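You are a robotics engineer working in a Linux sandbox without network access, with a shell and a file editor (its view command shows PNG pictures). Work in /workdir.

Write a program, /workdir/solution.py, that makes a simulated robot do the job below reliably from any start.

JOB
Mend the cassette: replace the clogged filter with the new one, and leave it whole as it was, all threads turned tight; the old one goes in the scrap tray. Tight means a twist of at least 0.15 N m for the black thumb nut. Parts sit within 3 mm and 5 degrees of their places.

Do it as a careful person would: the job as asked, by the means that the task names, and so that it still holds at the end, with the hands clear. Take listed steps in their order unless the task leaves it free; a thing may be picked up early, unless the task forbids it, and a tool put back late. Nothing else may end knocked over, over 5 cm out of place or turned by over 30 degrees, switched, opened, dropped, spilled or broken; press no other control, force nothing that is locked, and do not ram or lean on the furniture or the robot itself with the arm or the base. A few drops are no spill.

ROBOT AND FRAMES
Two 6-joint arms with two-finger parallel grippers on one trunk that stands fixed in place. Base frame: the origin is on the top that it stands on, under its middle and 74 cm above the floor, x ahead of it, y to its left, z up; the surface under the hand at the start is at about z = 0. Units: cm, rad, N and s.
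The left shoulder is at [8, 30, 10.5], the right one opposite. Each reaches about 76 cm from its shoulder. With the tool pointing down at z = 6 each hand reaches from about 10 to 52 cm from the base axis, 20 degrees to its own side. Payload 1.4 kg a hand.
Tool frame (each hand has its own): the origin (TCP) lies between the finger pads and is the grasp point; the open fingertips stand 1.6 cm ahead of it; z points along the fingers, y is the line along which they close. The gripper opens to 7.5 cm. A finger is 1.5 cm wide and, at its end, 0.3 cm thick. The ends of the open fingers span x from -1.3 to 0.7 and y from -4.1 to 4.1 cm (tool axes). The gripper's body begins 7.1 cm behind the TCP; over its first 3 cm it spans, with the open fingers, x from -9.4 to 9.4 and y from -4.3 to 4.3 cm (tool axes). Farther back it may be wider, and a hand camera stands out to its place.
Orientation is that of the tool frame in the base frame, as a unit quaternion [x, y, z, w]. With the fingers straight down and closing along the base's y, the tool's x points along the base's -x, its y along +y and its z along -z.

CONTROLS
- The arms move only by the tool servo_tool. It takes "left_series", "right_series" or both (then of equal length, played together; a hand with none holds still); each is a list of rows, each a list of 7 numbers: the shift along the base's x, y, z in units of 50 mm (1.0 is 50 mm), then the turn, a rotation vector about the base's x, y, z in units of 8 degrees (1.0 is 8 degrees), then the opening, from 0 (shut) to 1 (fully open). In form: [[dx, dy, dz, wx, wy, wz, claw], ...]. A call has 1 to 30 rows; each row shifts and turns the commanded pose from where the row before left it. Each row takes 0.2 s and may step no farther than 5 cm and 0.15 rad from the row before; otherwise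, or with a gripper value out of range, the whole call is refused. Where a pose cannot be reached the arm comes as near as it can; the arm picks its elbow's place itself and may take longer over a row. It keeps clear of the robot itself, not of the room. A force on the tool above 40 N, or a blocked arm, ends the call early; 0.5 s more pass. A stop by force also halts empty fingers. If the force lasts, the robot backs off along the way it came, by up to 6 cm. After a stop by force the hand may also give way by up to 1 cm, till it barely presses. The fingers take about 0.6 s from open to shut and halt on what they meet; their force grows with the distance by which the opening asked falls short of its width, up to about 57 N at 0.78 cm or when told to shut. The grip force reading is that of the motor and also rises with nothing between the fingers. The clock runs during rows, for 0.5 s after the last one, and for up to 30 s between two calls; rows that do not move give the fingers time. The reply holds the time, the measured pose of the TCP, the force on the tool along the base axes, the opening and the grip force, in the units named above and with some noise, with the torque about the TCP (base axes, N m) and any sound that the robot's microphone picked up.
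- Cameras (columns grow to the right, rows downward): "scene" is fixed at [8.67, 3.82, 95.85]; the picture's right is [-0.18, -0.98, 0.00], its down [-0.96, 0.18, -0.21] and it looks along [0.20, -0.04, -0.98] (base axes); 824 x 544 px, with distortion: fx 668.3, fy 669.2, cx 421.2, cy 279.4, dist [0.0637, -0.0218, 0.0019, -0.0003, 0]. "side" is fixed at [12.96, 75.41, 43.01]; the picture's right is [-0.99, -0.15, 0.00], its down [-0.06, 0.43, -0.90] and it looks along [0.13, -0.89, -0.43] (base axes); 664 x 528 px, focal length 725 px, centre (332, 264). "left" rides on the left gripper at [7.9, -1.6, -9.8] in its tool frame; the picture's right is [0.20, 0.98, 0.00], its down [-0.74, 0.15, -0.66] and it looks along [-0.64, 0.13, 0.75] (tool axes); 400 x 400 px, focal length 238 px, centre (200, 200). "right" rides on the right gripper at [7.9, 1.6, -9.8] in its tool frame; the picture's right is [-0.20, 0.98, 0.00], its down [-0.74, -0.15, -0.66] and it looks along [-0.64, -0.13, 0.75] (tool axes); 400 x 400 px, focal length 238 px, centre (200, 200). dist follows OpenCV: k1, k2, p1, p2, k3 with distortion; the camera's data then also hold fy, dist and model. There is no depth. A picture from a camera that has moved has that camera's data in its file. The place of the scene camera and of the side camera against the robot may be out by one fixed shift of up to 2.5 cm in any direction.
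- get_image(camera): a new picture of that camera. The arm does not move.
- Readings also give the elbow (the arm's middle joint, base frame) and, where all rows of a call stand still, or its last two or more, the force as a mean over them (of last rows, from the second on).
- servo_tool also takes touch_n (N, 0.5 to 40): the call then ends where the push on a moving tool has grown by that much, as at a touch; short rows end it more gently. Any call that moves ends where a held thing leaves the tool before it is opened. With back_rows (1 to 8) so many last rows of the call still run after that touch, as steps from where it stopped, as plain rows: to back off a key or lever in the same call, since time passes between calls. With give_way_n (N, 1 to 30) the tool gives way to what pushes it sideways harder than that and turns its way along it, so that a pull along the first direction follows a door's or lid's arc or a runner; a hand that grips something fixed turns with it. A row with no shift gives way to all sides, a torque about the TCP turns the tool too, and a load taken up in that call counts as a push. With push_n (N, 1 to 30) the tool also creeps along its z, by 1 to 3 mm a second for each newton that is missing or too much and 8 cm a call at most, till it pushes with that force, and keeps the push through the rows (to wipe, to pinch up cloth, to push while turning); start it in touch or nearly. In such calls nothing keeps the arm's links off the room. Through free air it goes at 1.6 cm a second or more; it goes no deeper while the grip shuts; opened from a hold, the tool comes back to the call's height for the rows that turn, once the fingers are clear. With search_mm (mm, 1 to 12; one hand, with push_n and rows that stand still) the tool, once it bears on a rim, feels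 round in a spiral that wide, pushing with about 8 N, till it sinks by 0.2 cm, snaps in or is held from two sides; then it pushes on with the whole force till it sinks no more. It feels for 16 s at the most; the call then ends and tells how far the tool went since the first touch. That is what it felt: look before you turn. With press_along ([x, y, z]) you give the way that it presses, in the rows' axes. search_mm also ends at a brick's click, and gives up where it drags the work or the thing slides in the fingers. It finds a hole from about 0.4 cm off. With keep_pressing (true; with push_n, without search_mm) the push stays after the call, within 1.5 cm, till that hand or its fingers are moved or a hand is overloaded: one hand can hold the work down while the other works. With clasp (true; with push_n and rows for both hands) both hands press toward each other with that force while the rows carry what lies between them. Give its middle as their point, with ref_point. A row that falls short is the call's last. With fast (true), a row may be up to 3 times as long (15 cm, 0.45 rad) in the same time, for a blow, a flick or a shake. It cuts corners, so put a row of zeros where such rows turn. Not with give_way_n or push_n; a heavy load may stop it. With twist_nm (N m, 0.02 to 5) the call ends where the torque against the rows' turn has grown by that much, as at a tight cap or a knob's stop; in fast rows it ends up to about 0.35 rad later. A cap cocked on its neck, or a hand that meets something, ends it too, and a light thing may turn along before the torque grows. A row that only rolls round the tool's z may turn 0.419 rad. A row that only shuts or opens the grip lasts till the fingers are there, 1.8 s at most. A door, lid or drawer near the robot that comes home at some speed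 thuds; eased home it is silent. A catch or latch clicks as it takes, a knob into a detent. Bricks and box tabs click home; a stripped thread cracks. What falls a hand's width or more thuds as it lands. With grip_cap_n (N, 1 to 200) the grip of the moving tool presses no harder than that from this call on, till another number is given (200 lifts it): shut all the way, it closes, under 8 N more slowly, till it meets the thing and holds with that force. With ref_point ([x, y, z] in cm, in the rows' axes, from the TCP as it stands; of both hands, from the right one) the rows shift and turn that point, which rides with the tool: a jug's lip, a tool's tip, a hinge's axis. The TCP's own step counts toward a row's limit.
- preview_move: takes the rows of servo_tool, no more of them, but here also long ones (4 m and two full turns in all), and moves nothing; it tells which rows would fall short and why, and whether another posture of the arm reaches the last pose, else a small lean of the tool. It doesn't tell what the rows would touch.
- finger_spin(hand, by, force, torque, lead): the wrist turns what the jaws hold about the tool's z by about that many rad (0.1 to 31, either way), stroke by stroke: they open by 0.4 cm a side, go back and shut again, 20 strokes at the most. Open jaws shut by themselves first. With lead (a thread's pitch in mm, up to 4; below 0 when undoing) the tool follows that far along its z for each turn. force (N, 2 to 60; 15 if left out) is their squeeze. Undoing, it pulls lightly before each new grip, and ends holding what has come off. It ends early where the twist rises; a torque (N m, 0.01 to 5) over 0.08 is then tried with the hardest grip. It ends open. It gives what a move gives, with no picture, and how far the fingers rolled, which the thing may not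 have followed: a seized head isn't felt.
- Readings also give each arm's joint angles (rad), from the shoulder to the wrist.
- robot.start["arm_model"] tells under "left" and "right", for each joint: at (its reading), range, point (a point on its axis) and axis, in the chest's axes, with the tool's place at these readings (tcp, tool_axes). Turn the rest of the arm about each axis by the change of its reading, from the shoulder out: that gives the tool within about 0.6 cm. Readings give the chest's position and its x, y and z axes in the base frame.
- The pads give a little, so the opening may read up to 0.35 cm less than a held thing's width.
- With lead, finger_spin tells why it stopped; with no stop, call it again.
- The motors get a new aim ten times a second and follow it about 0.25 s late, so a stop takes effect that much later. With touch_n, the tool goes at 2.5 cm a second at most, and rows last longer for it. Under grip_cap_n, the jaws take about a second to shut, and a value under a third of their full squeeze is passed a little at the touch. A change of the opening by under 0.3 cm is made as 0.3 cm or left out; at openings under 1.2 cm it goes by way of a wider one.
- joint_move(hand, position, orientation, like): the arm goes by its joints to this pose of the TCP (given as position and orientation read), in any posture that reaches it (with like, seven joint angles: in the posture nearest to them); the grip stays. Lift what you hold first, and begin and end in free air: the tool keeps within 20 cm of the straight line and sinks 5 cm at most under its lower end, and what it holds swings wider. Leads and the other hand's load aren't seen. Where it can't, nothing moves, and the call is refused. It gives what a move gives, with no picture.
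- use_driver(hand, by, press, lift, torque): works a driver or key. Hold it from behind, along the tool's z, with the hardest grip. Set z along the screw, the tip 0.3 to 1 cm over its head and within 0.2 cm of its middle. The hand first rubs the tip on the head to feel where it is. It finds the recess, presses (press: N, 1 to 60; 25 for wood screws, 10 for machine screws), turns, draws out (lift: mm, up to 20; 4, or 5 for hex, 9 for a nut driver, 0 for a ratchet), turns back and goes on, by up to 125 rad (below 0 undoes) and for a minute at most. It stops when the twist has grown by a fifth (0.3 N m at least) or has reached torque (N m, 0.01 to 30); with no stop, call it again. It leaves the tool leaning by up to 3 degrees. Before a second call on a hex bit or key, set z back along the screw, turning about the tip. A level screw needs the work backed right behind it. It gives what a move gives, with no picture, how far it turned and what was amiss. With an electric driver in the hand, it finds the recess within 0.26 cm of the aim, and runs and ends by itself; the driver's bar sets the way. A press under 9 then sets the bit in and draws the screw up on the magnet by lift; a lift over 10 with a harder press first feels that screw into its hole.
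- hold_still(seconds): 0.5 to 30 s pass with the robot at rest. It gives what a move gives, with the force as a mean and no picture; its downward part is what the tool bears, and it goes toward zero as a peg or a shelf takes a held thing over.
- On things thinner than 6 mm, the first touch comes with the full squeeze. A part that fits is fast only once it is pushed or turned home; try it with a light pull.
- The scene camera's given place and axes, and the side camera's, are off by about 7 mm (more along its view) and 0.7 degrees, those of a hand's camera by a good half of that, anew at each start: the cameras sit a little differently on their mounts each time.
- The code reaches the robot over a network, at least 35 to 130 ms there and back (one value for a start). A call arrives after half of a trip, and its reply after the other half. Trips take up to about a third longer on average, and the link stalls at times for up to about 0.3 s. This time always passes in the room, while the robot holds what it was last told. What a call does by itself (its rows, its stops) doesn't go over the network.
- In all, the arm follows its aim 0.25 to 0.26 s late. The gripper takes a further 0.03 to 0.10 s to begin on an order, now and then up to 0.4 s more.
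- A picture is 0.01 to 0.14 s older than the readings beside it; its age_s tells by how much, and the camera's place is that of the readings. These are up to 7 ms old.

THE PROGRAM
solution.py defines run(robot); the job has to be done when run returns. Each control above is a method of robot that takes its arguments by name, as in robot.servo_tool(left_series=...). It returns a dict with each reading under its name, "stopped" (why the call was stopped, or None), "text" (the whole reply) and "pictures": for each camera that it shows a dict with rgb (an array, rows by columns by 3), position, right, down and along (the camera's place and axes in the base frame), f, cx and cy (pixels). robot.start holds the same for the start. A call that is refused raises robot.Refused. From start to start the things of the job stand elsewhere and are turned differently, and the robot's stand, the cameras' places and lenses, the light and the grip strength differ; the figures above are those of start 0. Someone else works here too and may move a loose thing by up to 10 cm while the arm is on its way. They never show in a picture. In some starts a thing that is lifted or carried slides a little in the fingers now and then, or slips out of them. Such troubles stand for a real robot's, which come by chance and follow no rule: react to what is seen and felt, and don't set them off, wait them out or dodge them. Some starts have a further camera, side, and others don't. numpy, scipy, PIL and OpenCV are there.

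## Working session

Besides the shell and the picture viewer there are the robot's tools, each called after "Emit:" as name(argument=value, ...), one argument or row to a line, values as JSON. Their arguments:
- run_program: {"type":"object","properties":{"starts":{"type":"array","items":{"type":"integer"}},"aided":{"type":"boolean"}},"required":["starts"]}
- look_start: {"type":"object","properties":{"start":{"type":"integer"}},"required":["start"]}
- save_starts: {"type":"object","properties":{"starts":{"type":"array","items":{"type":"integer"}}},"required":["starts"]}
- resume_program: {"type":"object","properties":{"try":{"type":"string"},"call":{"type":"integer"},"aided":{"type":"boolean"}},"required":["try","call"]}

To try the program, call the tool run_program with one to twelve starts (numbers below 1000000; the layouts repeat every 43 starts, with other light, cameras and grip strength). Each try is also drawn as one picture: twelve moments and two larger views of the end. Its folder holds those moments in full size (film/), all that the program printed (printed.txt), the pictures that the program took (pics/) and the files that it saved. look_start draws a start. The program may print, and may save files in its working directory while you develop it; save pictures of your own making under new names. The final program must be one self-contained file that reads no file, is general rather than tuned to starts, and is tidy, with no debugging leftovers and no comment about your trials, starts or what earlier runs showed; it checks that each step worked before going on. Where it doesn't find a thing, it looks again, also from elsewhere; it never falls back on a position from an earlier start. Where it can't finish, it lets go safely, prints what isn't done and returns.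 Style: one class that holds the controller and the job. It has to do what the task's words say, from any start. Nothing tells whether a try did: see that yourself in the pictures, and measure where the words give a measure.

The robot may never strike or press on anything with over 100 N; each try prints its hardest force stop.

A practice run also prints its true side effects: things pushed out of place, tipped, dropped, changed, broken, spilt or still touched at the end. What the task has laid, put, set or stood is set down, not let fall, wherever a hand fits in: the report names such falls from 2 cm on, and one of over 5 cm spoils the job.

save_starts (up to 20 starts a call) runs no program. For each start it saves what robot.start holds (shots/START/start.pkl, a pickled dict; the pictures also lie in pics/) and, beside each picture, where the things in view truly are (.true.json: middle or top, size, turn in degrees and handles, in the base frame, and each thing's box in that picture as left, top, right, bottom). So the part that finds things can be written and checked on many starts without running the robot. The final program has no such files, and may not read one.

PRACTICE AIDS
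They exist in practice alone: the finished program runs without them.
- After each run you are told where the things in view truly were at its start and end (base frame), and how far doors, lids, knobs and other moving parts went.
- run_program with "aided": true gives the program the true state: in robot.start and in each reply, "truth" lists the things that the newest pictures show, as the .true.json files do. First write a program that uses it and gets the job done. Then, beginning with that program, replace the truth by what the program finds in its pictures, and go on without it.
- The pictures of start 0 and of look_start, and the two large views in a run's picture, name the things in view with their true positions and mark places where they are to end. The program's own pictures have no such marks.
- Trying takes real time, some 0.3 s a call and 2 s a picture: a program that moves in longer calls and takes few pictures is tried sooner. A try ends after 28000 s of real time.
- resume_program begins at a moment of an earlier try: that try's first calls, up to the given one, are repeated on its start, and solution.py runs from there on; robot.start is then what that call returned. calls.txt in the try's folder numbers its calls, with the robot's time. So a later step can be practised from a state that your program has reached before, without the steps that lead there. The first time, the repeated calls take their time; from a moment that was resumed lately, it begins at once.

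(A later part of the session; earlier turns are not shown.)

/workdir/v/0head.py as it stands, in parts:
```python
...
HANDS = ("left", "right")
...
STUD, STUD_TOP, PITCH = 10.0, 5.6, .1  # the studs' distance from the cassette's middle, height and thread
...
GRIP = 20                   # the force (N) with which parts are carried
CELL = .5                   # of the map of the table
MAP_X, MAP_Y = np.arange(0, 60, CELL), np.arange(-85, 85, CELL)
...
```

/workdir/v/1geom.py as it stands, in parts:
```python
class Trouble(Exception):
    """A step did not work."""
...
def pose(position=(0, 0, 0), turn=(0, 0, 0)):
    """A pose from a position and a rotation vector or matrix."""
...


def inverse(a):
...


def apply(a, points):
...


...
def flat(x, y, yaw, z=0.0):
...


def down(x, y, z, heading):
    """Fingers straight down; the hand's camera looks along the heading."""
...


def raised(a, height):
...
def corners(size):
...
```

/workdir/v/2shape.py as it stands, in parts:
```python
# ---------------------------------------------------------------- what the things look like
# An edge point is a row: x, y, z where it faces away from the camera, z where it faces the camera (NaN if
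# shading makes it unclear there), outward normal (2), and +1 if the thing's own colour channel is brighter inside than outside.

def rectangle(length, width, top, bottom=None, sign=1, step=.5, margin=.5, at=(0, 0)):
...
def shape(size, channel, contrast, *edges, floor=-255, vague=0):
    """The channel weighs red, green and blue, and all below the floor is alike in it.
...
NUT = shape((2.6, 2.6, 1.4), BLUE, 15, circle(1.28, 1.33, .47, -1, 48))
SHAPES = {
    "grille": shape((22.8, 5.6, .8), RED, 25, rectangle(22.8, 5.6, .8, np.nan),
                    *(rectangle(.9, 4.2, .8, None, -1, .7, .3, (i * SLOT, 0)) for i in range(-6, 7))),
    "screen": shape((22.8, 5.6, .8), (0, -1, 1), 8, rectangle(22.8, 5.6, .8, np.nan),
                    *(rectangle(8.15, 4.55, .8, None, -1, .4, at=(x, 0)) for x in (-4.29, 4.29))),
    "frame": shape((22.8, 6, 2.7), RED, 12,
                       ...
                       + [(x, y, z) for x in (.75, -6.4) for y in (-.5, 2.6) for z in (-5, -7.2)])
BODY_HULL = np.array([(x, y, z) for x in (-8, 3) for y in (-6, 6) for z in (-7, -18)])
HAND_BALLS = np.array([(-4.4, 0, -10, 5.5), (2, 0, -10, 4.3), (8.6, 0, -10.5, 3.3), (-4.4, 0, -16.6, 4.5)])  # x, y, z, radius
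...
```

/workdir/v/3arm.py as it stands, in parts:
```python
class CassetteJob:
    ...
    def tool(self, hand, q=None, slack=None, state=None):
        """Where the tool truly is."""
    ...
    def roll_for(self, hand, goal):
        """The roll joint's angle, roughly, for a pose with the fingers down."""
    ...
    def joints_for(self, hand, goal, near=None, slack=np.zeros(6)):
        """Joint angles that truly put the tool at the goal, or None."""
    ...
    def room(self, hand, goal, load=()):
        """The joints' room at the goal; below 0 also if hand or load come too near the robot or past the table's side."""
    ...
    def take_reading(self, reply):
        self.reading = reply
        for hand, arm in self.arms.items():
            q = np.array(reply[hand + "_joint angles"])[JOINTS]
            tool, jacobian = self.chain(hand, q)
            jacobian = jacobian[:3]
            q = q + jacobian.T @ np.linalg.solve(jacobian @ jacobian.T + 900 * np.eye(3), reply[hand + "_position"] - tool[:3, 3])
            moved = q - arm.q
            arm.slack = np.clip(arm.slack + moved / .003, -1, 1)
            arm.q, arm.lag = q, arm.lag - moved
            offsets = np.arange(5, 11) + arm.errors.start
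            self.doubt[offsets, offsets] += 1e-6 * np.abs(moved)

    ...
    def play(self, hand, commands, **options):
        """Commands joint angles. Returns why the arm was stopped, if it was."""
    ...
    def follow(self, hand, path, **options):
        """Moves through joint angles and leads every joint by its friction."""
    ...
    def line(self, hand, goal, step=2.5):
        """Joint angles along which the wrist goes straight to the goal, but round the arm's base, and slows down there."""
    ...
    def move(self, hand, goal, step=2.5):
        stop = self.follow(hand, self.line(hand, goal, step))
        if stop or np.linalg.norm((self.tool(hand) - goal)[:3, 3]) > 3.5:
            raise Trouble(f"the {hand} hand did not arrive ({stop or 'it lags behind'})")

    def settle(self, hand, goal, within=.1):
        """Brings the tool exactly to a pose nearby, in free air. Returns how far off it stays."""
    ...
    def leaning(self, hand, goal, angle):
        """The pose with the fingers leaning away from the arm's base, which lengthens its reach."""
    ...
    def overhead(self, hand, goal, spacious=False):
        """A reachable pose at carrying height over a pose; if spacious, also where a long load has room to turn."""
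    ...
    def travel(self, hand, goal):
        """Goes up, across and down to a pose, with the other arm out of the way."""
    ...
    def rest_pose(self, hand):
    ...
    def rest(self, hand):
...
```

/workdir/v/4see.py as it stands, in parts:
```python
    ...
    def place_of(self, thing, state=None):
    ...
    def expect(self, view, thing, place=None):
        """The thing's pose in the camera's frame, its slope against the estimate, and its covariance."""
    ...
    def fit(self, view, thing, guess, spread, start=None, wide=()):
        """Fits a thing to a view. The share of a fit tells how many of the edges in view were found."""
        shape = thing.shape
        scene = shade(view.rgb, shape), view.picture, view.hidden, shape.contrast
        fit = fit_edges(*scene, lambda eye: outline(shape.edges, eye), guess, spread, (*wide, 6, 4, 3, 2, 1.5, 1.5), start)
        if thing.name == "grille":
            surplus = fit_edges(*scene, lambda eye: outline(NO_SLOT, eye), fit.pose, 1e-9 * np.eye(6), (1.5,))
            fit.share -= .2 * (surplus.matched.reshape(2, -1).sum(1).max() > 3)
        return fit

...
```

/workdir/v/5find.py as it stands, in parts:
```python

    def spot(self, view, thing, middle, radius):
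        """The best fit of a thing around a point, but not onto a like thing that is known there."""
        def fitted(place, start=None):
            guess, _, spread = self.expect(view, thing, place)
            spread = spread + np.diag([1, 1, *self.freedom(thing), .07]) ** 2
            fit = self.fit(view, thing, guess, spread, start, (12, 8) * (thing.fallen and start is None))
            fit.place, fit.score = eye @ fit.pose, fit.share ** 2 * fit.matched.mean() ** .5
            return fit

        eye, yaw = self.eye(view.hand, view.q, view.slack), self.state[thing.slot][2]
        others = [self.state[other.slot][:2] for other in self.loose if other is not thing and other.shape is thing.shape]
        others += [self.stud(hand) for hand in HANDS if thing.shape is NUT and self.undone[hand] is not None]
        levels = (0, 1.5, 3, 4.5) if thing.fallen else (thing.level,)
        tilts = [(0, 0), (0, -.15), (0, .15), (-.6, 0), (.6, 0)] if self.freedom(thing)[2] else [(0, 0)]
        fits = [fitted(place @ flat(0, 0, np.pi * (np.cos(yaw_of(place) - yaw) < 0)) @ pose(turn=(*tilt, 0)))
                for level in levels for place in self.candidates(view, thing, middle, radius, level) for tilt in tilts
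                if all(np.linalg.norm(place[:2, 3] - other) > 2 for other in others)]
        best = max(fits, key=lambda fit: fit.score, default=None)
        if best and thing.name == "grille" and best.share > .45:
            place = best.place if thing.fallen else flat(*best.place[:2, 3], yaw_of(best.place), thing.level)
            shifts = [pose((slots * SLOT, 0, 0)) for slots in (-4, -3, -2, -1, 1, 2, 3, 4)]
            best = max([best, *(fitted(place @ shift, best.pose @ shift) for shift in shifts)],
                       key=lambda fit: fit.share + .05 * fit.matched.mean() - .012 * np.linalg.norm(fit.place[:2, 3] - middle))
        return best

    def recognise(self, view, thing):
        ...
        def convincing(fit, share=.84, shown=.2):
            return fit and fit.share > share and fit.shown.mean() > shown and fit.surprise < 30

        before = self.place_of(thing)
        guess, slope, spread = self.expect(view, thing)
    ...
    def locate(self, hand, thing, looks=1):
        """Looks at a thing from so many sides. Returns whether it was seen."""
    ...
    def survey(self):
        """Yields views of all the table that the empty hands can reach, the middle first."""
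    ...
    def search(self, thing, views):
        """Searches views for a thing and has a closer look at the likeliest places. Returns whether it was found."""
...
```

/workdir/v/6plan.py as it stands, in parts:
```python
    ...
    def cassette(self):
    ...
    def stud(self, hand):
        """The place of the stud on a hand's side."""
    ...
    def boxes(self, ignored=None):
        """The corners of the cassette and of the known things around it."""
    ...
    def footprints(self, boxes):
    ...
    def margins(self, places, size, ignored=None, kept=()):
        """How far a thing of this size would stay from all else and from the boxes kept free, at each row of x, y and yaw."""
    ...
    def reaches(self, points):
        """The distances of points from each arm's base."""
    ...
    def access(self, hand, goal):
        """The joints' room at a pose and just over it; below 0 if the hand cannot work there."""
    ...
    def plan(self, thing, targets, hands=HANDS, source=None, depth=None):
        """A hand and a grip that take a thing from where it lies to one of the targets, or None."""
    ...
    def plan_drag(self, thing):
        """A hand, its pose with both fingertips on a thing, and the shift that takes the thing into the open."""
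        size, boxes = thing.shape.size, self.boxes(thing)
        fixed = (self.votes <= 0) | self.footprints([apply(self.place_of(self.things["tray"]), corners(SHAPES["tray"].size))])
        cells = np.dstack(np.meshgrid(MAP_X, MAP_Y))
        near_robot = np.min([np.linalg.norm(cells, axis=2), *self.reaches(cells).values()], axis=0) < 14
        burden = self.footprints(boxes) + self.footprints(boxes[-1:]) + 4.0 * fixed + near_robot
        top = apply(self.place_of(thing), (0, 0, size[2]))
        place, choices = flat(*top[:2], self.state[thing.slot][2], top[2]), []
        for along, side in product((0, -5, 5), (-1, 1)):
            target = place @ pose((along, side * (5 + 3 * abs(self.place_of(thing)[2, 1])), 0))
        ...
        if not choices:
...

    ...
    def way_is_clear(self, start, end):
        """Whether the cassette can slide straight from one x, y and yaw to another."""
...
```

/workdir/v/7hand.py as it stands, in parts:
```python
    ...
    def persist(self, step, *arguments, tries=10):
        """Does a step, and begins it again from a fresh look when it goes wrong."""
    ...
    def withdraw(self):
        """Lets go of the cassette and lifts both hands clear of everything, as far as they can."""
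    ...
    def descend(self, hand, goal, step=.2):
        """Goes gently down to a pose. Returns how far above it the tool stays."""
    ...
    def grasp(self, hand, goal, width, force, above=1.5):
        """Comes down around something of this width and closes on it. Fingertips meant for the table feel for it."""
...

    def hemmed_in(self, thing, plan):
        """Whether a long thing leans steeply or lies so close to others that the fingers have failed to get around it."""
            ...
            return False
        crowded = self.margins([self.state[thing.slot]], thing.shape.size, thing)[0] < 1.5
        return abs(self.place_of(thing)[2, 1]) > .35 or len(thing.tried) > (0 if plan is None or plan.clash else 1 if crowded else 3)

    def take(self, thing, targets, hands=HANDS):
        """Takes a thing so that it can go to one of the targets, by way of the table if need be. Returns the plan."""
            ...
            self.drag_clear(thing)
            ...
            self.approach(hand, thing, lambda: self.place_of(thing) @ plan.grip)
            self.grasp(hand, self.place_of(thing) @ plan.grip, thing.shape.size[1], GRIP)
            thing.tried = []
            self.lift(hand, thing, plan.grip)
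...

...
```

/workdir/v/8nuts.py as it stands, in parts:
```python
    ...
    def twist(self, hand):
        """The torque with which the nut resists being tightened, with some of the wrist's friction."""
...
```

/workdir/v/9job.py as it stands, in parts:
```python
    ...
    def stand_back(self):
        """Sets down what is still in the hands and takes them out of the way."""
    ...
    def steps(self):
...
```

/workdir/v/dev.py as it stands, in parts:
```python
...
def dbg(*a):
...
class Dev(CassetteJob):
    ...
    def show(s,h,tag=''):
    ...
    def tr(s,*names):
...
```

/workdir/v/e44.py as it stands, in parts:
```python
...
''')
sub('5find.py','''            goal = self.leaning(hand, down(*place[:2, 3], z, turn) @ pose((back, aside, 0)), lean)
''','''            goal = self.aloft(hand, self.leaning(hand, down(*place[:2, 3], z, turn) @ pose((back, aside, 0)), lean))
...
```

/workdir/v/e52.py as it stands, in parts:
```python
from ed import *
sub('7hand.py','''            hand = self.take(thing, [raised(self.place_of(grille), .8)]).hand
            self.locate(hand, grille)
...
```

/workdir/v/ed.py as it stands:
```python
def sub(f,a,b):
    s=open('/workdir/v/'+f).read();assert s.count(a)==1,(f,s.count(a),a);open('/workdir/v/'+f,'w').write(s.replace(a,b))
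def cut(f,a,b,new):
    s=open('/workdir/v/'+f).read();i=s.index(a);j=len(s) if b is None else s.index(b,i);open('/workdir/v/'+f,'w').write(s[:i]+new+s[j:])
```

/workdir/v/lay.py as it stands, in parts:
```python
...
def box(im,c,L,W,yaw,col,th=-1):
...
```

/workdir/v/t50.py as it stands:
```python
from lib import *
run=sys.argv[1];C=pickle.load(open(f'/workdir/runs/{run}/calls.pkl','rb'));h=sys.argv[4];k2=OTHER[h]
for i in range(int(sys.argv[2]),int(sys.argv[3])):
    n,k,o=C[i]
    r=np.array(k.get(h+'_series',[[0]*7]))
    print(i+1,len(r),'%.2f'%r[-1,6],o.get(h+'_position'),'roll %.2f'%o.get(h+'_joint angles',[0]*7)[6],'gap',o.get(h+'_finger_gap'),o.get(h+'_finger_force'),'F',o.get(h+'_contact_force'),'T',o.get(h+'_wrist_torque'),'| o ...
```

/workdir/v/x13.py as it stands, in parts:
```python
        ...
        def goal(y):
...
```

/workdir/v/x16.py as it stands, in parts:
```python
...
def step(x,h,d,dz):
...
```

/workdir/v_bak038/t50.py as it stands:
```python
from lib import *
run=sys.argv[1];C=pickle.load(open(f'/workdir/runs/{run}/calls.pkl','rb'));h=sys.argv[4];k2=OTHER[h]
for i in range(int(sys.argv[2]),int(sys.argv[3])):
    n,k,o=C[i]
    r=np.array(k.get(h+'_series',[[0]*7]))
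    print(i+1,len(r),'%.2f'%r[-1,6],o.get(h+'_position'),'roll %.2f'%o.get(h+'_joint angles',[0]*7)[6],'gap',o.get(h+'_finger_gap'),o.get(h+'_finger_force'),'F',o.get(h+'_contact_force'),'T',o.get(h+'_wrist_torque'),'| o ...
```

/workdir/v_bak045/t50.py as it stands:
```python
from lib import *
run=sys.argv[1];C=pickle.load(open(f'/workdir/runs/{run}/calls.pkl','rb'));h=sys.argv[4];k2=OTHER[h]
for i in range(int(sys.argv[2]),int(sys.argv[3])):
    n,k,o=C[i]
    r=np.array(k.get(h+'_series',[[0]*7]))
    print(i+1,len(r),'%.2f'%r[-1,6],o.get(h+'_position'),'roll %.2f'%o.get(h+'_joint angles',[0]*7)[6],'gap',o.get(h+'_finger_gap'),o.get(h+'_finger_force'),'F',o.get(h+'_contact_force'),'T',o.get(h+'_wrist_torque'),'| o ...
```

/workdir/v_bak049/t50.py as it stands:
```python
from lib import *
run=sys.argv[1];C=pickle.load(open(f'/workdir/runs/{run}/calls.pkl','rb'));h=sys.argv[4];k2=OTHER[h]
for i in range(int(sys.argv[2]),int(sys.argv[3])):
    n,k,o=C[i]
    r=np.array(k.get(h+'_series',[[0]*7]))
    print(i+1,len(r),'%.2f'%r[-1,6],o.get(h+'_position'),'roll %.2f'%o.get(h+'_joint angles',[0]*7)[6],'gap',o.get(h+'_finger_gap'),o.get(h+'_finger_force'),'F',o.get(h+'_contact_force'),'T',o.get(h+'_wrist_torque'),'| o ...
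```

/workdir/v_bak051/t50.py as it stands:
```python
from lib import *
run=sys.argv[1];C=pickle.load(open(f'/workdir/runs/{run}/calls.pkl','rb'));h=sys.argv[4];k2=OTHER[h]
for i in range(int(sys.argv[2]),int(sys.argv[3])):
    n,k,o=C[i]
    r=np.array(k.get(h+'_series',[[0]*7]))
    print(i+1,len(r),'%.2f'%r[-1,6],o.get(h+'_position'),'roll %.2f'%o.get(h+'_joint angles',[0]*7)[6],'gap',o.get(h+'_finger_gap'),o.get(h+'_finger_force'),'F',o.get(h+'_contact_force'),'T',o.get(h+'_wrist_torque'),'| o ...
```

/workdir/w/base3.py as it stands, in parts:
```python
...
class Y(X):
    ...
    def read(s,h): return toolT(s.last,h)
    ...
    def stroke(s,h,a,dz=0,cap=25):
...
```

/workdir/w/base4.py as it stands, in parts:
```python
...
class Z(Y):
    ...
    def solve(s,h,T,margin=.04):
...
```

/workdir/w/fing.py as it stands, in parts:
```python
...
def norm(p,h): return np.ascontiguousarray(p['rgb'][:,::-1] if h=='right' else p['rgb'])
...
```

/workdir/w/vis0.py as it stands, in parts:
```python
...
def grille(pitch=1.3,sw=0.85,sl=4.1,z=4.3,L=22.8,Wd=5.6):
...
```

```bash
cd /workdir/runs; grep -h "slipped" 045*/dbg.txt 049*/dbg.txt 052*/dbg.txt | grep PRINT | sed 's/.*again: the //; s/ slipped.*//' | sort | uniq -c; grep -A1 -h "DROP.*nut" 0[345]*/dbg.txt | grep truth | cut -c1-140;  cd ../v; python3 t50.py 053_start154 478 488 right | cut -c1-200;python3 t50.py 053_start154 505 526 right | cut -c1-200
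```

```text
      1 clogged filter
      3 grille
      1 left nut
      1 new filter
     12 screen
    truth [('black', 30.7, 20.2, 0.7, -151.0, 0), ('black', 27.9, -8.4, 5.0, -97.0, 0)]
    truth [('black', 31.7, 7.8, 5.0, 104.0, 0), ('black', 28.7, -11.2, 5.5, 135.0, 90)]
    truth [('black', 27.7, 29.5, 0.7, -178.0, 0), ('black', 35.3, -15.6, 1.2, -105.0, 90)]
    truth [('black', 14.9, 15.1, 0.9, 14.0, 21), ('black', 16.2, -11.3, 0.7, -162.0, 0)]
    truth [('black', 27.9, 28.9, 0.7, -140.0, 0), ('black', 41.3, -11.4, 0.7, 139.0, 0)]
    truth [('black', 45.8, 2.7, 0.7, -171.0, 0), ('black', 37.3, -14.4, 0.7, 138.0, 0)]
    truth [('black', 28.9, 20.4, 0.7, -145.0, 0), ('black', 18.1, -7.5, 0.7, -162.0, 0)]
    truth [('black', 26.2, 19.5, 0.7, -155.0, 0), ('black', 15.9, -16.0, 0.7, -163.0, 0)]
    truth [('black', 21.1, 9.0, 5.0, 177.0, 0), ('black', 23.8, -29.7, 2.7, 114.0, 180)]
    truth [('black', 19.0, 12.5, 0.7, -157.0, 0), ('black', 28.1, -18.8, 5.0, -81.0, 0)]
    truth [('black', 23.9, 0.5, 5.0, -111.0, 0), ('black', 39.1, -2.1, 0.7, -11.0, 180)]
    truth [('black', 32.4, 11.2, 5.0, 164.0, 0), ('black', 28.7, 1.3, 5.0, 119.0, 0)]
479 1 0.00 None roll 0.00 gap None None F None T None | other None None None 
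480 2 0.91 [25.7, -15.36, 9.45] roll 1.54 gap 6.8 0.1 F [2.7, 0.4, 1.3] T [-0.09, 0.05, 0.0] | other [24.58, 38.44, 12.36] 7.5 [-1.5, -1.3, -0.1] 
481 5 0.91 [25.86, -15.07, 5.43] roll 1.55 gap 6.78 0.0 F [-1.1, -0.3, 13.8] T [-0.15, -0.22, -0.13] | other [24.58, 38.44, 12.36] 7.5 [-1.8, -0.8, -1.5] 
482 8 0.91 [26.02, -14.71, 5.31] roll 1.53 gap 6.78 0.1 F [-3.6, -1.8, 9.5] T [0.0, -0.23, -0.05] | other [24.58, 38.44, 12.36] 7.5 [-2.3, -1.7, -1.5] 
483 8 0.91 [26.05, -14.69, 5.18] roll 1.53 gap 6.76 0.0 F [-2.8, -4.3, 19.4] T [0.02, -0.41, -0.09] | other [24.58, 38.44, 12.36] 7.5 [-0.9, -0.4, -1.6] 
484 2 1.00 [26.11, -14.59, 5.16] roll 1.53 gap 7.43 0.1 F [-3.1, -3.3, 18.0] T [-0.01, -0.41, -0.04] | other [24.58, 38.44, 12.36] 7.5 [-1.4, -1.6, -1.0] 
485 6 1.00 [26.09, -14.81, 5.38] roll 1.54 gap 7.48 0.3 F [-2.9, -1.1, 1.6] T [0.22, -0.13, 0.1] | other [24.59, 38.44, 12.38] 7.5 [-0.7, 0.0, -0.9] 
486 4 1.00 [25.49, -15.6, 6.41] roll 1.55 gap 7.48 0.0 F [-4.3, 0.3, -4.2] T [0.04, -0.13, -0.04] | other [24.59, 38.44, 12.38] 7.5 [-1.0, -1.1, -0.5] 
487 2 1.00 [25.49, -15.59, 6.41] roll 1.55 gap 7.48 0.0 F [-0.8, 0.4, -2.7] T [0.09, -0.04, -0.02] | other [24.59, 38.44, 12.38] 7.5 [-0.5, -0.6, -1.4] 
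488 1 0.00 [25.5, -15.59, 6.42] roll 1.55 gap 7.48 0.2 F [-0.8, 0.5, -2.1] T [0.08, -0.02, 0.01] | other [24.59, 38.44, 12.38] 7.5 [-0.5, -0.9, -0.9] 
506 1 0.00 [25.47, -39.35, 9.19] roll -0.30 gap 7.48 0.1 F [-1.6, 1.6, -1.1] T [-0.07, -0.02, -0.02] | other [23.37, -8.41, 8.64] 7.5 [-4.6, 5.8, -2.5] 
507 1 0.00 None roll 0.00 gap None None F None T None | other None None None 
508 1 0.00 [25.48, -39.35, 9.2] roll -0.30 gap 7.48 0.1 F [-1.0, 1.2, -0.8] T [-0.07, -0.04, -0.07] | other [25.73, 3.72, 8.97] 7.5 [2.5, -5.8, 2.3] 
509 1 0.00 None roll 0.00 gap None None F None T None | other None None None 
510 2 1.00 [25.49, -39.35, 9.2] roll -0.30 gap 7.48 0.0 F [-1.7, 1.4, -1.3] T [-0.06, -0.04, -0.09] | other [25.71, 3.73, 8.96] 7.5 [2.6, -4.3, 1.5] 
511 1 0.00 [25.49, -39.36, 9.21] roll -0.30 gap 7.48 0.1 F [-1.8, 0.9, -1.0] T [-0.09, -0.04, -0.02] | other [24.69, 38.31, 11.44] 7.5 [-6.4, -4.6, -4.1] 
512 19 1.00 [19.41, -11.84, 6.01] roll -1.03 gap 7.48 0.2 F [-1.4, -6.2, -1.7] T [-0.11, 0.0, -0.06] | other [24.76, 38.35, 11.48] 7.5 [-2.2, -2.2, -1.8] 
513 6 1.00 [19.28, -13.41, 4.93] roll -1.05 gap 7.48 0.0 F [-0.5, 1.4, -2.8] T [0.04, -0.08, 0.01] | other [24.77, 38.36, 11.49] 7.5 [-2.4, -3.0, -1.9] 
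514 2 1.00 [19.29, -13.41, 4.94] roll -1.05 gap 7.48 0.0 F [-0.4, 0.3, -2.2] T [0.06, -0.06, -0.01] | other [24.77, 38.36, 11.49] 7.5 [-2.0, -2.1, -2.4] 
515 4 1.00 [19.11, -14.83, 6.25] roll -1.09 gap 7.48 0.1 F [-0.5, 0.2, -2.9] T [0.0, -0.09, -0.08] | other [24.77, 38.37, 11.49] 7.5 [-1.9, -2.2, -0.9] 
516 5 1.00 [18.87, -14.7, 6.04] roll -1.07 gap 7.48 0.1 F [-0.5, -3.4, -2.5] T [0.08, 0.02, 0.05] | other [24.78, 38.37, 11.5] 7.5 [-1.4, -1.9, -2.2] 
517 6 1.00 [18.81, -16.2, 5.02] roll -1.12 gap 7.48 0.0 F [-0.7, 2.2, -3.2] T [0.02, -0.07, -0.09] | other [24.78, 38.38, 11.5] 7.5 [-1.7, -1.4, -1.5] 
518 6 1.00 [18.56, -16.0, 6.09] roll -1.11 gap 7.48 0.1 F [-1.1, -2.7, -5.4] T [0.13, -0.03, 0.07] | other [24.79, 38.39, 11.51] 7.5 [-2.0, -2.0, -1.2] 
519 2 1.00 [18.52, -16.05, 6.09] roll -1.11 gap 7.48 0.0 F [-0.2, -1.5, -2.9] T [0.08, 0.0, 0.05] | other [24.79, 38.39, 11.51] 7.5 [-2.8, -1.1, -1.6] 
520 4 1.00 [18.38, -17.5, 6.28] roll -1.18 gap 7.48 0.0 F [-1.2, 2.2, -3.4] T [0.02, -0.07, -0.09] | other [24.79, 38.39, 11.51] 7.5 [-1.4, -2.0, -0.9] 
521 6 1.00 [18.11, -18.8, 4.92] roll -1.27 gap 7.48 0.0 F [-2.5, 1.8, -3.3] T [0.01, -0.07, -0.06] | other [24.79, 38.4, 11.52] 7.5 [-3.0, -1.6, -1.1] 
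522 2 1.00 [18.09, -18.88, 4.92] roll -1.28 gap 7.48 0.1 F [-0.6, 0.4, -2.7] T [0.01, -0.07, -0.05] | other [24.8, 38.4, 11.52] 7.5 [-2.2, -1.1, -0.9] 
523 4 1.00 [17.68, -20.31, 5.61] roll -1.44 gap 7.48 0.0 F [0.2, 0.9, -2.5] T [-0.01, -0.07, 0.0] | other [24.81, 38.42, 11.53] 7.5 [-2.7, -0.4, -1.3] 
524 6 1.00 [17.68, -20.31, 5.61] roll -1.44 gap 7.48 0.1 F [0.4, 0.7, -2.6] T [-0.04, -0.08, -0.01] | other [24.81, 38.42, 11.53] 7.5 [-2.3, -1.6, -0.7] 
525 4 1.00 [17.68, -20.31, 5.62] roll -1.44 gap 7.48 0.1 F [0.2, 0.8, -2.9] T [-0.05, -0.07, -0.01] | other [24.81, 38.42, 11.53] 7.5 [-1.7, -1.3, -1.5] 
526 2 1.00 [17.69, -20.3, 5.63] roll -1.44 gap 7.48 0.1 F [1.8, 0.0, -2.2] T [-0.02, -0.07, -0.05] | other [24.81, 38.43, 11.54] 7.5 [-1.9, -1.0, -0.9] 
```

```bash
cd /workdir/runs; n=$(grep -n "DROP right nut" 053_start152/dbg.txt | cut -d: -f1); sed -n "$((n)),$((n+75))p" 053_start152/dbg.txt | grep -v "  grasp [0-9]\|settle\|learn" | cut -c1-170 | head -50
```

```text
PRINT DROP right nut [28.49 -3.37  7.22 12.61]
    truth [('black', 23.9, 0.5, 5.0, -111.0, 0), ('black', 39.1, -2.1, 0.7, -11.0, 180)]
PRINT Trying again: the right nut slipped out of the right hand.
find right nut @ 690 1373.00
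 locate right right nut 2 @ 690 1373.00
  recognise view right nut -> None
  recognise view right nut -> None
  recognise view right nut -> 11.31
  recognise view right nut -> 0.54
screw_on right @ 698 1383.10
 start_nut right @ 698 1383.10
  take right nut .. .. @ 698 1383.10
   recognise view right nut -> 0.12
   grasp right [ 39.91  -1.99   1.19 131.64] 2.60 20 @ 702 1395.30
    descend right [ 39.91  -1.99   1.49 131.64] 0.40 -> 0.12
    descend right [ 39.91  -1.99   1.3  131.64] -> 0.29
  locate right grille 2 @ 713 1415.30
   recognise view grille -> 0.02
   recognise view grille -> 0.02
  recognise view grille -> 0.03
  feel_nut right [ 28.12 -19.1    0.    69.08] @ 719 1423.40
   descend right [  28.28  -18.62    6.56 -170.92] -> 0.60
  recognise view grille -> 0.05
  guide_home right [ 28.1  -19.14   4.92  69.08] 0.68 @ 725 1433.80
   descend right [  28.34  -19.15    6.66 -170.92] -> 0.51
   sunk right [  28.34  -19.15    6.66 -170.92] 0.25 -> False
   stir right [  28.34  -19.15    6.66 -170.92] 0.25 @ 731 1442.70
    sunk right [  28.34  -19.15    6.66 -170.92] 0.25 -> False
    sunk right [  28.34  -19.15    6.66 -170.92] 0.25 -> False
    sunk right [  28.34  -19.15    6.66 -170.92] 0.25 -> False
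  recognise view grille -> 0.08
  guide_home right [ 28.16 -19.1    4.92  69.08] 0.68 @ 739 1464.60
   descend right [  28.38  -19.11    6.67 -170.92] -> 0.50
   sunk right [  28.38  -19.11    6.67 -170.92] 0.25 -> False
   stir right [  28.38  -19.11    6.67 -170.92] 0.25 @ 744 1471.80
    sunk right [  28.38  -19.11    6.67 -170.92] 0.25 -> False
    sunk right [  28.38  -19.11    6.67 -170.92] 0.25 -> False
    sunk right [  28.38  -19.11    6.67 -170.92] 0.25 -> False
  recognise view grille -> 0.08
  guide_home right [ 27.95 -18.96   4.92  69.08] 0.68 @ 752 1493.70
   descend right [  28.16  -18.96    6.69 -170.92] -> 0.47
   sunk right [  28.16  -18.96    6.69 -170.92] 0.25 -> False
```

```bash
cd /workdir/runs; for d in 0[2345]*_start*; do [ -f $d/dbg.txt ] || continue; grep -q "PRINT DROP\|^{" $d/dbg.txt && continue; n=$(grep -c MARK $d/dbg.txt); [ $n -ge 8 ] && echo "$d $(grep -h 'PRINT.*slipped' $d/dbg.txt | sed 's/.*again: the //; s/ slipped.*//' | tr '\n' ',')"; done > /tmp/sl.txt; wc -l < /tmp/sl.txt; grep , /tmp/sl.txt | sed 's/_start/:/' | tr '\n' ' '; echo; grep -c "grasp [0-9]" 052_start117/dbg.txt; grep -h "^ *grasp [0-9]" 052_start11[79]/dbg.txt | tr -d '[]' | awk '($3>.2||$3<-.2||$5>.2||$5<-.2)' | head -20
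```

```text
76
026:0 screen, 029:5 screen, 033:16 screen, 037:20 screen, 037:28 grille,grille,grille, 038:66 grille, 038:81 grille, 045:86 screen, 045:87 clogged filter,screen, 045:91 screen, 045:94 screen, 045:98 screen,screen,screen, 049:105 screen,grille, 049:107 new filter,grille, 049:114 grille, 052:117 left nut,screen, 052:119 screen, 
55
   grasp 43 -0.25 -0.04 -0.    0.06  0.04  0.  
    grasp 63 -0.07 -0.   -0.21 -0.11  0.09  0.18
    grasp 95 -0.    0.   -0.32 -0.13 -0.57  0.01
      grasp 80 -0.    0.   -0.65  0.23  0.4   0.05
    grasp 90  0.    0.   -0.38  0.02 -0.58  0.13
```

```bash
cd /workdir/v; cat > e53.py <<'EOF'
from ed import *
sub('3arm.py','''        stop = self.follow(hand, self.line(hand, goal, step))
        if stop or np''','''        stop = self.follow(hand, self.line(hand, goal, step))
        if not stop and self.tool(hand)[2, 3] < goal[2, 3] - 1.2:  # after a press the command is lower than it is taken to be
            self.arms[hand].lag = np.zeros(6)
            stop = self.follow(hand, self.line(hand, goal, step))
        if stop or np''')
sub('7hand.py','''    def hemmed_in(self, thing, plan):''','''    def crowded(self, thing):
        """Whether a thing lies on the table with something else close beside it."""
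        return thing in self.loose and self.margins([self.state[thing.slot]], thing.shape.size, thing)[0] < 2

    def hemmed_in(self, thing, plan):''')
cut('7hand.py','''        crowded = self.margins''','''    def take(self''','''        patience = 0 if plan is None or plan.clash else 1 if self.crowded(thing) else 3
        return abs(self.place_of(thing)[2, 1]) > .35 or len(thing.tried) > patience

''')
sub('7hand.py','''            self.grasp(hand, self.place_of(thing) @ plan.grip, thing.shape.size[1], GRIP)
''','''            above = 4.2 if self.crowded(thing) else 1.5
            self.grasp(hand, self.place_of(thing) @ plan.grip, thing.shape.size[1], GRIP, above)
''')
sub('5find.py' if 'def spot' in open('5find.py').read() else '4see.py','''    def spot(self, view, thing, middle, radius):''','''    def lookalike_at(self, place, thing):
        """Whether another thing that looks like this one is known to be at a place."""
        others = [self.state[other.slot][:2] for other in self.loose if other is not thing and other.shape is thing.shape]
        others += [self.stud(hand) for hand in HANDS if thing.shape is NUT and self.undone[hand] is not None]
        return any(np.linalg.norm(place[:2, 3] - other) < 2 for other in others)

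    def spot(self, view, thing, middle, radius):''')
F='5find.py' if 'def spot' in open('5find.py').read() else '4see.py'
sub(F,'''        others = [self.state[other.slot][:2] for other in self.loose if other is not thing and other.shape is thing.shape]
        others += [self.stud(hand) for hand in HANDS if thing.shape is NUT and self.undone[hand] is not None]
        levels''','''        levels''')
sub(F,''' for tilt in tilts
                if all(np.linalg.norm(place[:2, 3] - other) > 2 for other in others)]
        best = max(fits, key=lambda fit: fit.score, default=None)''',''' for tilt in tilts]
        best = max((fit for fit in fits if not self.lookalike_at(fit.place, thing)), key=lambda fit: fit.score, default=None)''')
sub(F,'''            return fit and fit.share > share and fit.shown.mean() > shown and fit.surprise < 30

        before = self.place_of(thing)''','''            return (fit and fit.share > share and fit.shown.mean() > shown and fit.surprise < 30
                    and not self.lookalike_at(eye @ fit.pose, thing))

        before, eye = self.place_of(thing), self.eye(view.hand, view.q, view.slack)''')
EOF
python3 e53.py; grep -n "" [0-9]*.py | awk -F: '{l=length($0)-length($1)-length($2)-2; if(l>120) print l": "$0}' | cut -c1-190
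```

```text
128: 2shape.py:5:# shading makes it unclear there), outward normal (2), and +1 if the thing's own colour channel is brighter inside than outside.
129: 2shape.py:48:# Where the next slot would end beyond either end of the grille's row: an edge there gives away a fit that is off by whole slots.
125: 2shape.py:49:NO_SLOT = np.array([(end * (7 * SLOT + .45), y, .8, .8, end, 0, -1) for end in (-1, 1) for y in np.linspace(-1.75, 1.75, 6)])
126: 2shape.py:62:HAND_BALLS = np.array([(-4.4, 0, -10, 5.5), (2, 0, -10, 4.3), (8.6, 0, -10.5, 3.3), (-4.4, 0, -16.6, 4.5)])  # x, y, z, radius
126: 2shape.py:97:    samples = pixels[:, None, None] + normals[:, None, None] * steps[:, None, None] + along[:, None, None] * np.c_[[-1, 0, 1]]
121: 2shape.py:128:            slope = picture["f"] * np.c_[normals, -(normals * seen[:, :2]).sum(1)[:, None] / depth] / depth @ now[:3, :3]
130: 2shape.py:130:            trust = shown * np.clip(strength / contrast - .2, 0, 1) / (1 + (misses / (.3 * reach)) ** 2) ** 2 / (.25 * reach) ** 2
122: 3arm.py:99:        """The joints' room at the goal; below 0 also if hand or load come too near the robot or past the table's side."""
130: 3arm.py:127:            q = q + jacobian.T @ np.linalg.solve(jacobian @ jacobian.T + 900 * np.eye(3), reply[hand + "_position"] - tool[:3, 3])
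127: 3arm.py:143:            rows += [[*map(float, step[:3] / 5 / parts), *map(float, np.degrees(step[3:]) / 8 / parts), arm.gap / 7.5]] * parts
134: 3arm.py:183:        return self.play(hand, [path[min(i, len(path) - 1)] + (-1) ** i * strength * pattern for i, strength in enumerate(strengths)])
123: 3arm.py:192:        """Joint angles along which the wrist goes straight to the goal, but round the arm's base, and slows down there."""
126: 3arm.py:215:        if not stop and self.tool(hand)[2, 3] < goal[2, 3] - 1.2:  # after a press the command is lower than it is taken to be
132: 4see.py:75:        self.doubt -= self.doubt[:, thing.slot] @ np.linalg.solve(self.doubt[thing.slot, thing.slot], self.doubt[thing.slot]) * .999
134: 4see.py:80:            return inverse(self.eye(view.hand, view.q, view.slack, state)) @ (self.place_of(thing, state) if place is None else place)
123: 4see.py:93:        fit = fit_edges(*scene, lambda eye: outline(shape.edges, eye), guess, spread, (*wide, 6, 4, 3, 2, 1.5, 1.5), start)
122: 5find.py:4:        others = [self.state[other.slot][:2] for other in self.loose if other is not thing and other.shape is thing.shape]
125: 5find.py:22:        best = max((fit for fit in fits if not self.lookalike_at(fit.place, thing)), key=lambda fit: fit.score, default=None)
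127: 5find.py:27:                       key=lambda fit: fit.share + .05 * fit.matched.mean() - .012 * np.linalg.norm(fit.place[:2, 3] - middle))
127: 5find.py:63:        points = apply(place, np.mgrid[-1:1:9j, -1:1:3j, 1:2].reshape(3, -1).T * (size[0] / 2 + .7, size[1] / 2 + .7, size[2]))
121: 5find.py:103:                goal = next((goal for goal in (self.leaning(hand, upright, angle) for angle in np.arange(lean, .45, .04))
122: 5find.py:132:        if not (any(self.locate(other, thing, 1 + thing.fallen) for other in hands) or self.search(thing, self.survey())):
128: 6plan.py:20:            cv2.fillConvexPoly(covered, cv2.convexHull(np.rint((box[:, :2] - (MAP_X[0], MAP_Y[0])) / CELL).astype(np.int32)), 1)
126: 6plan.py:53:        """How far a thing of this size would stay from all else and from the boxes kept free, at each row of x, y and yaw."""
122: 6plan.py:106:            room, goals = min(at_source, self.access(hand, target @ grip)), [place @ grip for place in (*sources, target)]
126: 6plan.py:135:        fixed = (self.votes <= 0) | self.footprints([apply(self.place_of(self.things["tray"]), corners(SHAPES["tray"].size))])
125: 6plan.py:143:            cost = (burden * self.footprints([apply(target, corners(np.add(size, (0, 2, 0))))])).sum() / 30 + abs(along) / 10
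122: 6plan.py:208:            excess += [self.reaches(studs)[hand] - 34, 21 - self.reaches(studs)[hand], 21 - np.linalg.norm(studs, axis=1)]
126: 6plan.py:212:            if i == 0 or self.way_is_clear(here, places[i]) and self.plan(grille, [flat(*places[i], grille.level)], depth=.3):
124: 7hand.py:104:        """Presses the fingertips on a thing and drags it sideways, then a little back from whatever it has pushed along."""
125: 7hand.py:112:            path.append(self.joints_for(hand, raised(pose(share * shift) @ start, -.7 - lean * min(2 * share, 1)), path[-1]))
122: 7hand.py:128:        """Whether a long thing leans steeply or lies so close to others that the fingers have failed to get around it."""
125: 7hand.py:155:        """Takes a thing so that it can go onto another, either way round, and has a fresh look at that. Returns the plan."""
122: 7hand.py:182:        if self.descend(hand, raised(goal, -.15), .4) > (1.1 if thing.shape is NUT else .6):  # a nut may have slid unseen
121: 7hand.py:237:        """Lowers the load into a seat whose guides it meets at the height entry above it. Returns whether it went in."""
122: 8nuts.py:43:        """A roll at which the hand faces across the cassette, turned outward by so much, or the nearest that has room."""
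124: 8nuts.py:67:        """Takes hold of the nut on a hand's side while the other hand holds the cassette. Returns the range of a stroke."""
125: 8nuts.py:102:        A nut that is let go of just past the thread's end drops back in and binds, and then it has to be pulled, not turned.
125: 8nuts.py:134:            guess, _, spread = self.expect(view, grille, raised(place, lift / 2) @ pose(turn=(0, -end * lift / 2 / STUD, 0)))
123: 8nuts.py:147:        """Rests the held nut off centre on the stud's tip. That tells how far along the camera's line of sight it sits."""
```

```bash
cd /workdir/v; cat > e54.py <<'EOF'
from ed import *
S=lambda f,*p:[sub(f,a,b) for a,b in zip(p[::2],p[1::2])]
S('2shape.py',
'''# An edge point is a row: x, y, z where it faces away from the camera, z where it faces the camera (NaN if
# shading makes it unclear there), outward normal (2), and +1 if the thing's own colour channel is brighter inside than outside.''',
'''# An edge point is a row: x, y, z where it faces away from the camera, z where it faces the camera (NaN if
# shading makes it unclear there), outward normal (2), and +1 if the thing's own colour channel is brighter
# inside than outside.''',
'''# Where the next slot would end beyond either end of the grille's row: an edge there gives away a fit that is off by whole slots.''',
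'''# Where one more slot would end at either end of the grille: an edge there gives away a fit that is off by whole slots.''',
'''end, 0, -1) for end in (-1, 1) for y in np.linspace(-1.75, 1.75, 6)])''','''end, 0, -1)
                    for end in (-1, 1) for y in np.linspace(-1.75, 1.75, 6)])''',
'''(-4.4, 0, -16.6, 4.5)])  # x, y, z, radius''','''(-4.4, 0, -16.6, 4.5)])''',
'''BODY_HULL = np''','''# The rest of the hand in the tool frame: its hull, balls (x, y, z, radius) that enclose it, and its outermost points.
BODY_HULL = np''',
'''    samples = pixels[:, None, None] + normals[:, None, None] * steps[:, None, None] + along[:, None, None] * np.c_[[-1, 0, 1]]''',
'''    samples = (pixels[:, None, None] + normals[:, None, None] * steps[:, None, None]
               + along[:, None, None] * np.c_[[-1, 0, 1]])''',
'''            slope = picture["f"] * np.c_[normals, -(normals * seen[:, :2]).sum(1)[:, None] / depth] / depth @ now[:3, :3]''',
'''            slope = np.c_[normals, -(normals * seen[:, :2]).sum(1)[:, None] / depth]
            slope = picture["f"] * slope / depth @ now[:3, :3]''',
'''            trust = shown * np.clip(strength / contrast - .2, 0, 1) / (1 + (misses / (.3 * reach)) ** 2) ** 2 / (.25 * reach) ** 2''',
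'''            trust = shown * np.clip(strength / contrast - .2, 0, 1) / (1 + (misses / (.3 * reach)) ** 2) ** 2
            trust /= (.25 * reach) ** 2''')
S('3arm.py',
'''below 0 also if hand or load come too near the robot or past the table's side.''','''below 0 also if hand or load come near the robot or past the table's side.''',
'''            jacobian = jacobian[:3]
            q = q + jacobian.T @ np.linalg.solve(jacobian @ jacobian.T + 900 * np.eye(3), reply[hand + "_position"] - tool[:3, 3])''',
'''            jacobian, miss = jacobian[:3], reply[hand + "_position"] - tool[:3, 3]
            q = q + jacobian.T @ np.linalg.solve(jacobian @ jacobian.T + 900 * np.eye(3), miss)''',
'''            rows += [[*map(float, step[:3] / 5 / parts), *map(float, np.degrees(step[3:]) / 8 / parts), arm.gap / 7.5]] * parts''',
'''            row = np.r_[step[:3] / 5 / parts, np.degrees(step[3:]) / 8 / parts, arm.gap / 7.5]
            rows += [row.tolist()] * parts''',
'''        return self.play(hand, [path[min(i, len(path) - 1)] + (-1) ** i * strength * pattern for i, strength in enumerate(strengths)])''',
'''        return self.play(hand, [path[min(i, len(path) - 1)] + (-1) ** i * strength * pattern
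                                for i, strength in enumerate(strengths)])''',
'''"""Joint angles along which the wrist goes straight to the goal, but round the arm's base, and slows down there."""''',
'''"""Joint angles that take the wrist straight to the goal, but round the arm's base, and slow down there."""''',
'''  # after a press the command is lower than it is taken to be''','''  # a press has left the command too low''')
S('4see.py',
'''        self.doubt -= self.doubt[:, thing.slot] @ np.linalg.solve(self.doubt[thing.slot, thing.slot], self.doubt[thing.slot]) * .999''',
'''        slot = thing.slot
        self.doubt -= self.doubt[:, slot] @ np.linalg.solve(self.doubt[slot, slot], self.doubt[slot]) * .999''',
'''            return inverse(self.eye(view.hand, view.q, view.slack, state)) @ (self.place_of(thing, state) if place is None else place)''',
'''            eye = self.eye(view.hand, view.q, view.slack, state)
            return inverse(eye) @ (self.place_of(thing, state) if place is None else place)''',
'''        shape = thing.shape
        scene''','''        shape, reaches = thing.shape, (*wide, 6, 4, 3, 2, 1.5, 1.5)
        scene''',
'''guess, spread, (*wide, 6, 4, 3, 2, 1.5, 1.5), start)''','''guess, spread, reaches, start)''')
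S('5find.py',
'''        others = [self.state[other.slot][:2] for other in self.loose if other is not thing and other.shape is thing.shape]''',
'''        others = [self.state[other.slot][:2] for other in self.loose
                  if other is not thing and other.shape is thing.shape]''',
'''        best = max((fit for fit in fits if not self.lookalike_at(fit.place, thing)), key=lambda fit: fit.score, default=None)''',
'''        fits = [fit for fit in fits if not self.lookalike_at(fit.place, thing)]
        best = max(fits, key=lambda fit: fit.score, default=None)''',
'''fit.share + .05 * fit.matched.mean() - .012 * np.linalg.norm(fit.place[:2, 3] - middle))''',
'''(fit.share + .05 * fit.matched.mean()
                                        - .012 * np.linalg.norm(fit.place[:2, 3] - middle)))''',
'''        points = apply(place, np.mgrid[-1:1:9j, -1:1:3j, 1:2].reshape(3, -1).T * (size[0] / 2 + .7, size[1] / 2 + .7, size[2]))''',
'''        grid = np.mgrid[-1:1:9j, -1:1:3j, 1:2].reshape(3, -1).T
        points = apply(place, grid * (size[0] / 2 + .7, size[1] / 2 + .7, size[2]))''',
'''                goal = next((goal for goal in (self.leaning(hand, upright, angle) for angle in np.arange(lean, .45, .04))
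                             if self.room(hand, goal) > .02), None)''',
'''                goals = (self.leaning(hand, upright, angle) for angle in np.arange(lean, .45, .04))
                goal = next((goal for goal in goals if self.room(hand, goal) > .02), None)''',
'''        if not (any(self.locate(other, thing, 1 + thing.fallen) for other in hands) or self.search(thing, self.survey())):''',
'''        if not (any(self.locate(other, thing, 1 + thing.fallen) for other in hands)
                or self.search(thing, self.survey())):''')
S('6plan.py',
'''            cv2.fillConvexPoly(covered, cv2.convexHull(np.rint((box[:, :2] - (MAP_X[0], MAP_Y[0])) / CELL).astype(np.int32)), 1)''',
'''            cells = np.rint((box[:, :2] - (MAP_X[0], MAP_Y[0])) / CELL).astype(np.int32)
            cv2.fillConvexPoly(covered, cv2.convexHull(cells), 1)''',
'''"""How far a thing of this size would stay from all else and from the boxes kept free, at each row of x, y and yaw."""''',
'''"""How far a thing of this size would stay from all else and the boxes kept free, at rows of x, y and yaw."""''',
'''            room, goals = min(at_source, self.access(hand, target @ grip)), [place @ grip for place in (*sources, target)]''',
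'''            room = min(at_source, self.access(hand, target @ grip))
            goals = [place @ grip for place in (*sources, target)]''',
'''        size, boxes = thing.shape.size, self.boxes(thing)
        fixed = (self.votes <= 0) | self.footprints([apply(self.place_of(self.things["tray"]), corners(SHAPES["tray"].size))])''',
'''        size, boxes, tray = thing.shape.size, self.boxes(thing), self.things["tray"]
        fixed = (self.votes <= 0) | self.footprints([apply(self.place_of(tray), corners(tray.shape.size))])''',
'''            cost = (burden * self.footprints([apply(target, corners(np.add(size, (0, 2, 0))))])).sum() / 30 + abs(along) / 10''',
'''            covered = self.footprints([apply(target, corners(np.add(size, (0, 2, 0))))])
            cost = (burden * covered).sum() / 30 + abs(along) / 10''',
'''            excess += [self.reaches(studs)[hand] - 34, 21 - self.reaches(studs)[hand], 21 - np.linalg.norm(studs, axis=1)]''',
'''            reach = self.reaches(studs)[hand]
            excess += [reach - 34, 21 - reach, 21 - np.linalg.norm(studs, axis=1)]''',
'''            if i == 0 or self.way_is_clear(here, places[i]) and self.plan(grille, [flat(*places[i], grille.level)], depth=.3):''',
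'''            target = flat(*places[i], grille.level)
            if i == 0 or self.way_is_clear(here, places[i]) and self.plan(grille, [target], depth=.3):''')
S('7hand.py',
'''"""Presses the fingertips on a thing and drags it sideways, then a little back from whatever it has pushed along."""''',
'''"""Presses the fingertips on a thing and drags it sideways, then back from whatever it has pushed along."""''',
'''            path.append(self.joints_for(hand, raised(pose(share * shift) @ start, -.7 - lean * min(2 * share, 1)), path[-1]))''',
'''            goal = raised(pose(share * shift) @ start, -.7 - lean * min(2 * share, 1))
            path.append(self.joints_for(hand, goal, path[-1]))''',
'''"""Whether a long thing leans steeply or lies so close to others that the fingers have failed to get around it."""''',
'''"""Whether a long thing leans steeply or lies so close to others that the fingers fail to get around it."""''',
'''"""Takes a thing so that it can go onto another, either way round, and has a fresh look at that. Returns the plan."""''',
'''"""Takes a thing so that it can go onto another, either way round, and looks at that. Returns the plan."""''',
'''        if self.descend(hand, raised(goal, -.15), .4) > (1.1 if thing.shape is NUT else .6):  # a nut may have slid unseen''',
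'''        leeway = 1.1 if thing.shape is NUT else .6  # the camera cannot tell how far a nut has slid down the fingers
        if self.descend(hand, raised(goal, -.15), .4) > leeway:''',
'''"""Lowers the load into a seat whose guides it meets at the height entry above it. Returns whether it went in."""''',
'''"""Lowers the load into a seat whose guides begin at the height entry above it. Returns whether it went in."""''')
S('8nuts.py',
'''"""A roll at which the hand faces across the cassette, turned outward by so much, or the nearest that has room."""''',
'''"""The roll at which the hand faces across the cassette, turned outward by so much, or the nearest with room."""''',
'''"""Takes hold of the nut on a hand's side while the other hand holds the cassette. Returns the range of a stroke."""''',
'''"""Grips the nut on a hand's side while the other hand holds the cassette. Returns the range of a stroke."""''',
'''        A nut that is let go of just past the thread's end drops back in and binds, and then it has to be pulled, not turned.
        So one stroke ends short of that place, and the strokes near it feel for the twist.''',
'''        A nut that is let go of just past the thread's end drops back in and binds; then it has to be pulled,
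        not turned. So one stroke ends short of that place, and the strokes near it feel for the twist.''',
'''            guess, _, spread = self.expect(view, grille, raised(place, lift / 2) @ pose(turn=(0, -end * lift / 2 / STUD, 0)))''',
'''            tipped = raised(place, lift / 2) @ pose(turn=(0, -end * lift / 2 / STUD, 0))
            guess, _, spread = self.expect(view, grille, tipped)''',
'''"""Rests the held nut off centre on the stud's tip. That tells how far along the camera's line of sight it sits."""''',
'''"""Rests the held nut off centre on the stud's tip, which tells where on the camera's line of sight it sits."""''')
EOF
python3 e54.py; grep -n "" [0-9]*.py | awk -F: '{l=length($0)-length($1)-length($2)-2; if(l>120) print l": "$0}' | cut -c1-190
cat > x23.py <<'EOF'
RESUME=None
def exp(x):
    x.persist(x.get_to_know_the_table)
    f=x.things['new filter'];g=x.stack[-1]
    # blocked grasp on top of the cassette
    h='left';goal=x.place_of(g)@down(0,2.8,-1.9,0)
    if abs(x.roll_for(h,goal))>1.8: goal=x.place_of(g)@down(0,2.8,-1.9,np.pi)
    x.travel(h,x.overhead(h,goal));x.show(h,'over')
    try: x.grasp(h,goal,5.6,20)
    except Trouble as e: dbg('trouble',e);x.show(h,'blocked');x.withdraw()
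    x.show(h,'after');x.rest(h);x.show(h,'rest');dbg(x.rest_pose(h)[:3,3])
    x.take(f,[x.place_of(f)]);x.stand_back();x.tr('filter');x.show('left');x.show('right')
    x.take(f,[x.place_of(f)])
    def bad(*a,**k): raise Trouble('forced')
    x.park=bad;x.stand_back();x.show('left');x.show('right');x.locate('left',f);x.tr('filter');x.rest('left')
    dbg('ALL DONE')
EOF
./mk.sh x23.py; timeout 300 python3 t15.py 29 30 2>&1 | cut -c1-200
```

```text
29 1s mv 10 to [  28.    2. -111.] l36:0/0 | str 4.2/4.2 | g 3.9 l26:0/0 | s 3.6 r23:0/0 | clo r25:0/0 | new l36:0/0 | s r39:0/0 | g l36:0/0
30 1s mv 4 to [  24.   -8. -106.] r28:0/0 | str 4.2/4.2 | g 4.1 l24:0/0 | s 2.6 r36:0/0 | clo r30:0/0 | new l42:0/0 | s r28:0/0 | g l42:0/0
```

Emit:
run_program(
  starts=[118],
  aided=true,
)

```text
start 118: the program ran to its end; ended at 241 s after 126 calls; force stops 0; side effects: none; picture: runs/054_start118/film.png
truly, at the start (base frame, cm): cassette frame middle [23.9, -5.0, 2.8], turned -126.0 degrees; carbon pad middle [23.9, -5.0, 0.7], turned -126.0 degrees; new filter middle [34.1, 17.9, 0.8], turned 178.0 degrees; dust screen middle [23.9, -5.0, 3.1], turned -126.0 degrees; grille middle [23.9, -5.0, 3.9], turned -126.0 degrees; black thumb nut middle [29.9, 3.1, 5.0], turned -126.0 degrees; black thumb nut middle [18.0, -13.0, 5.0], turned -126.0 degrees; clogged filter middle [23.9, -5.0, 1.9], turned -126.0 degrees; scrap tray top [34.8, -24.5, 0.4], turned -86.0 degrees; scrap tray middle [34.8, -24.5, 1.4], turned -86.0 degrees; battery lid middle [38.7, 39.2, 1.7], turned -90.0 degrees; black battery middle [31.9, 37.0, 1.5], turned -90.0 degrees; black battery middle [31.9, 41.4, 1.5], turned -90.0 degrees; parts board middle [32.9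, 44.2, 0.8], turned -90.0 degrees; infrared window middle [25.3, 39.2, 1.4], turned -87.0 degrees; circuit board middle [35.9, 49.3, 2.1], turned -92.0 degrees
truly, at the end (base frame, cm): cassette frame middle [24.3, -5.2, 2.8], turned -126.0 degrees; carbon pad middle [24.3, -5.2, 0.7], turned -126.0 degrees; new filter middle [28.9, 38.2, 2.8], turned 179.0 degrees; dust screen middle [24.3, -5.2, 3.1], turned -126.0 degrees; grille middle [24.3, -5.2, 3.9], turned -126.0 degrees; black thumb nut middle [30.2, 2.9, 5.0], turned -126.0 degrees; black thumb nut middle [18.4, -13.2, 5.0], turned -126.0 degrees; clogged filter middle [24.3, -5.2, 1.9], turned -126.0 degrees; scrap tray top [34.8, -24.5, 0.4], turned -86.0 degrees; infrared window middle [25.3, 39.2, 1.4], turned -87.0 degrees; black battery middle [31.9, 37.0, 1.5], turned -90.0 degrees; black battery middle [31.9, 41.4, 1.5], turned -90.0 degrees; parts board middle [32.9, 44.2, 0.8], turned -90.0 degrees; key mat middle [26.1, 49.4, 1.2], turned -90.0 degrees; battery lid middle [38.7, 39.2, 1.7], turned -90.0 degrees; circuit board middle [35.9, 49.3, 2.1], turned -92.0 degrees
```

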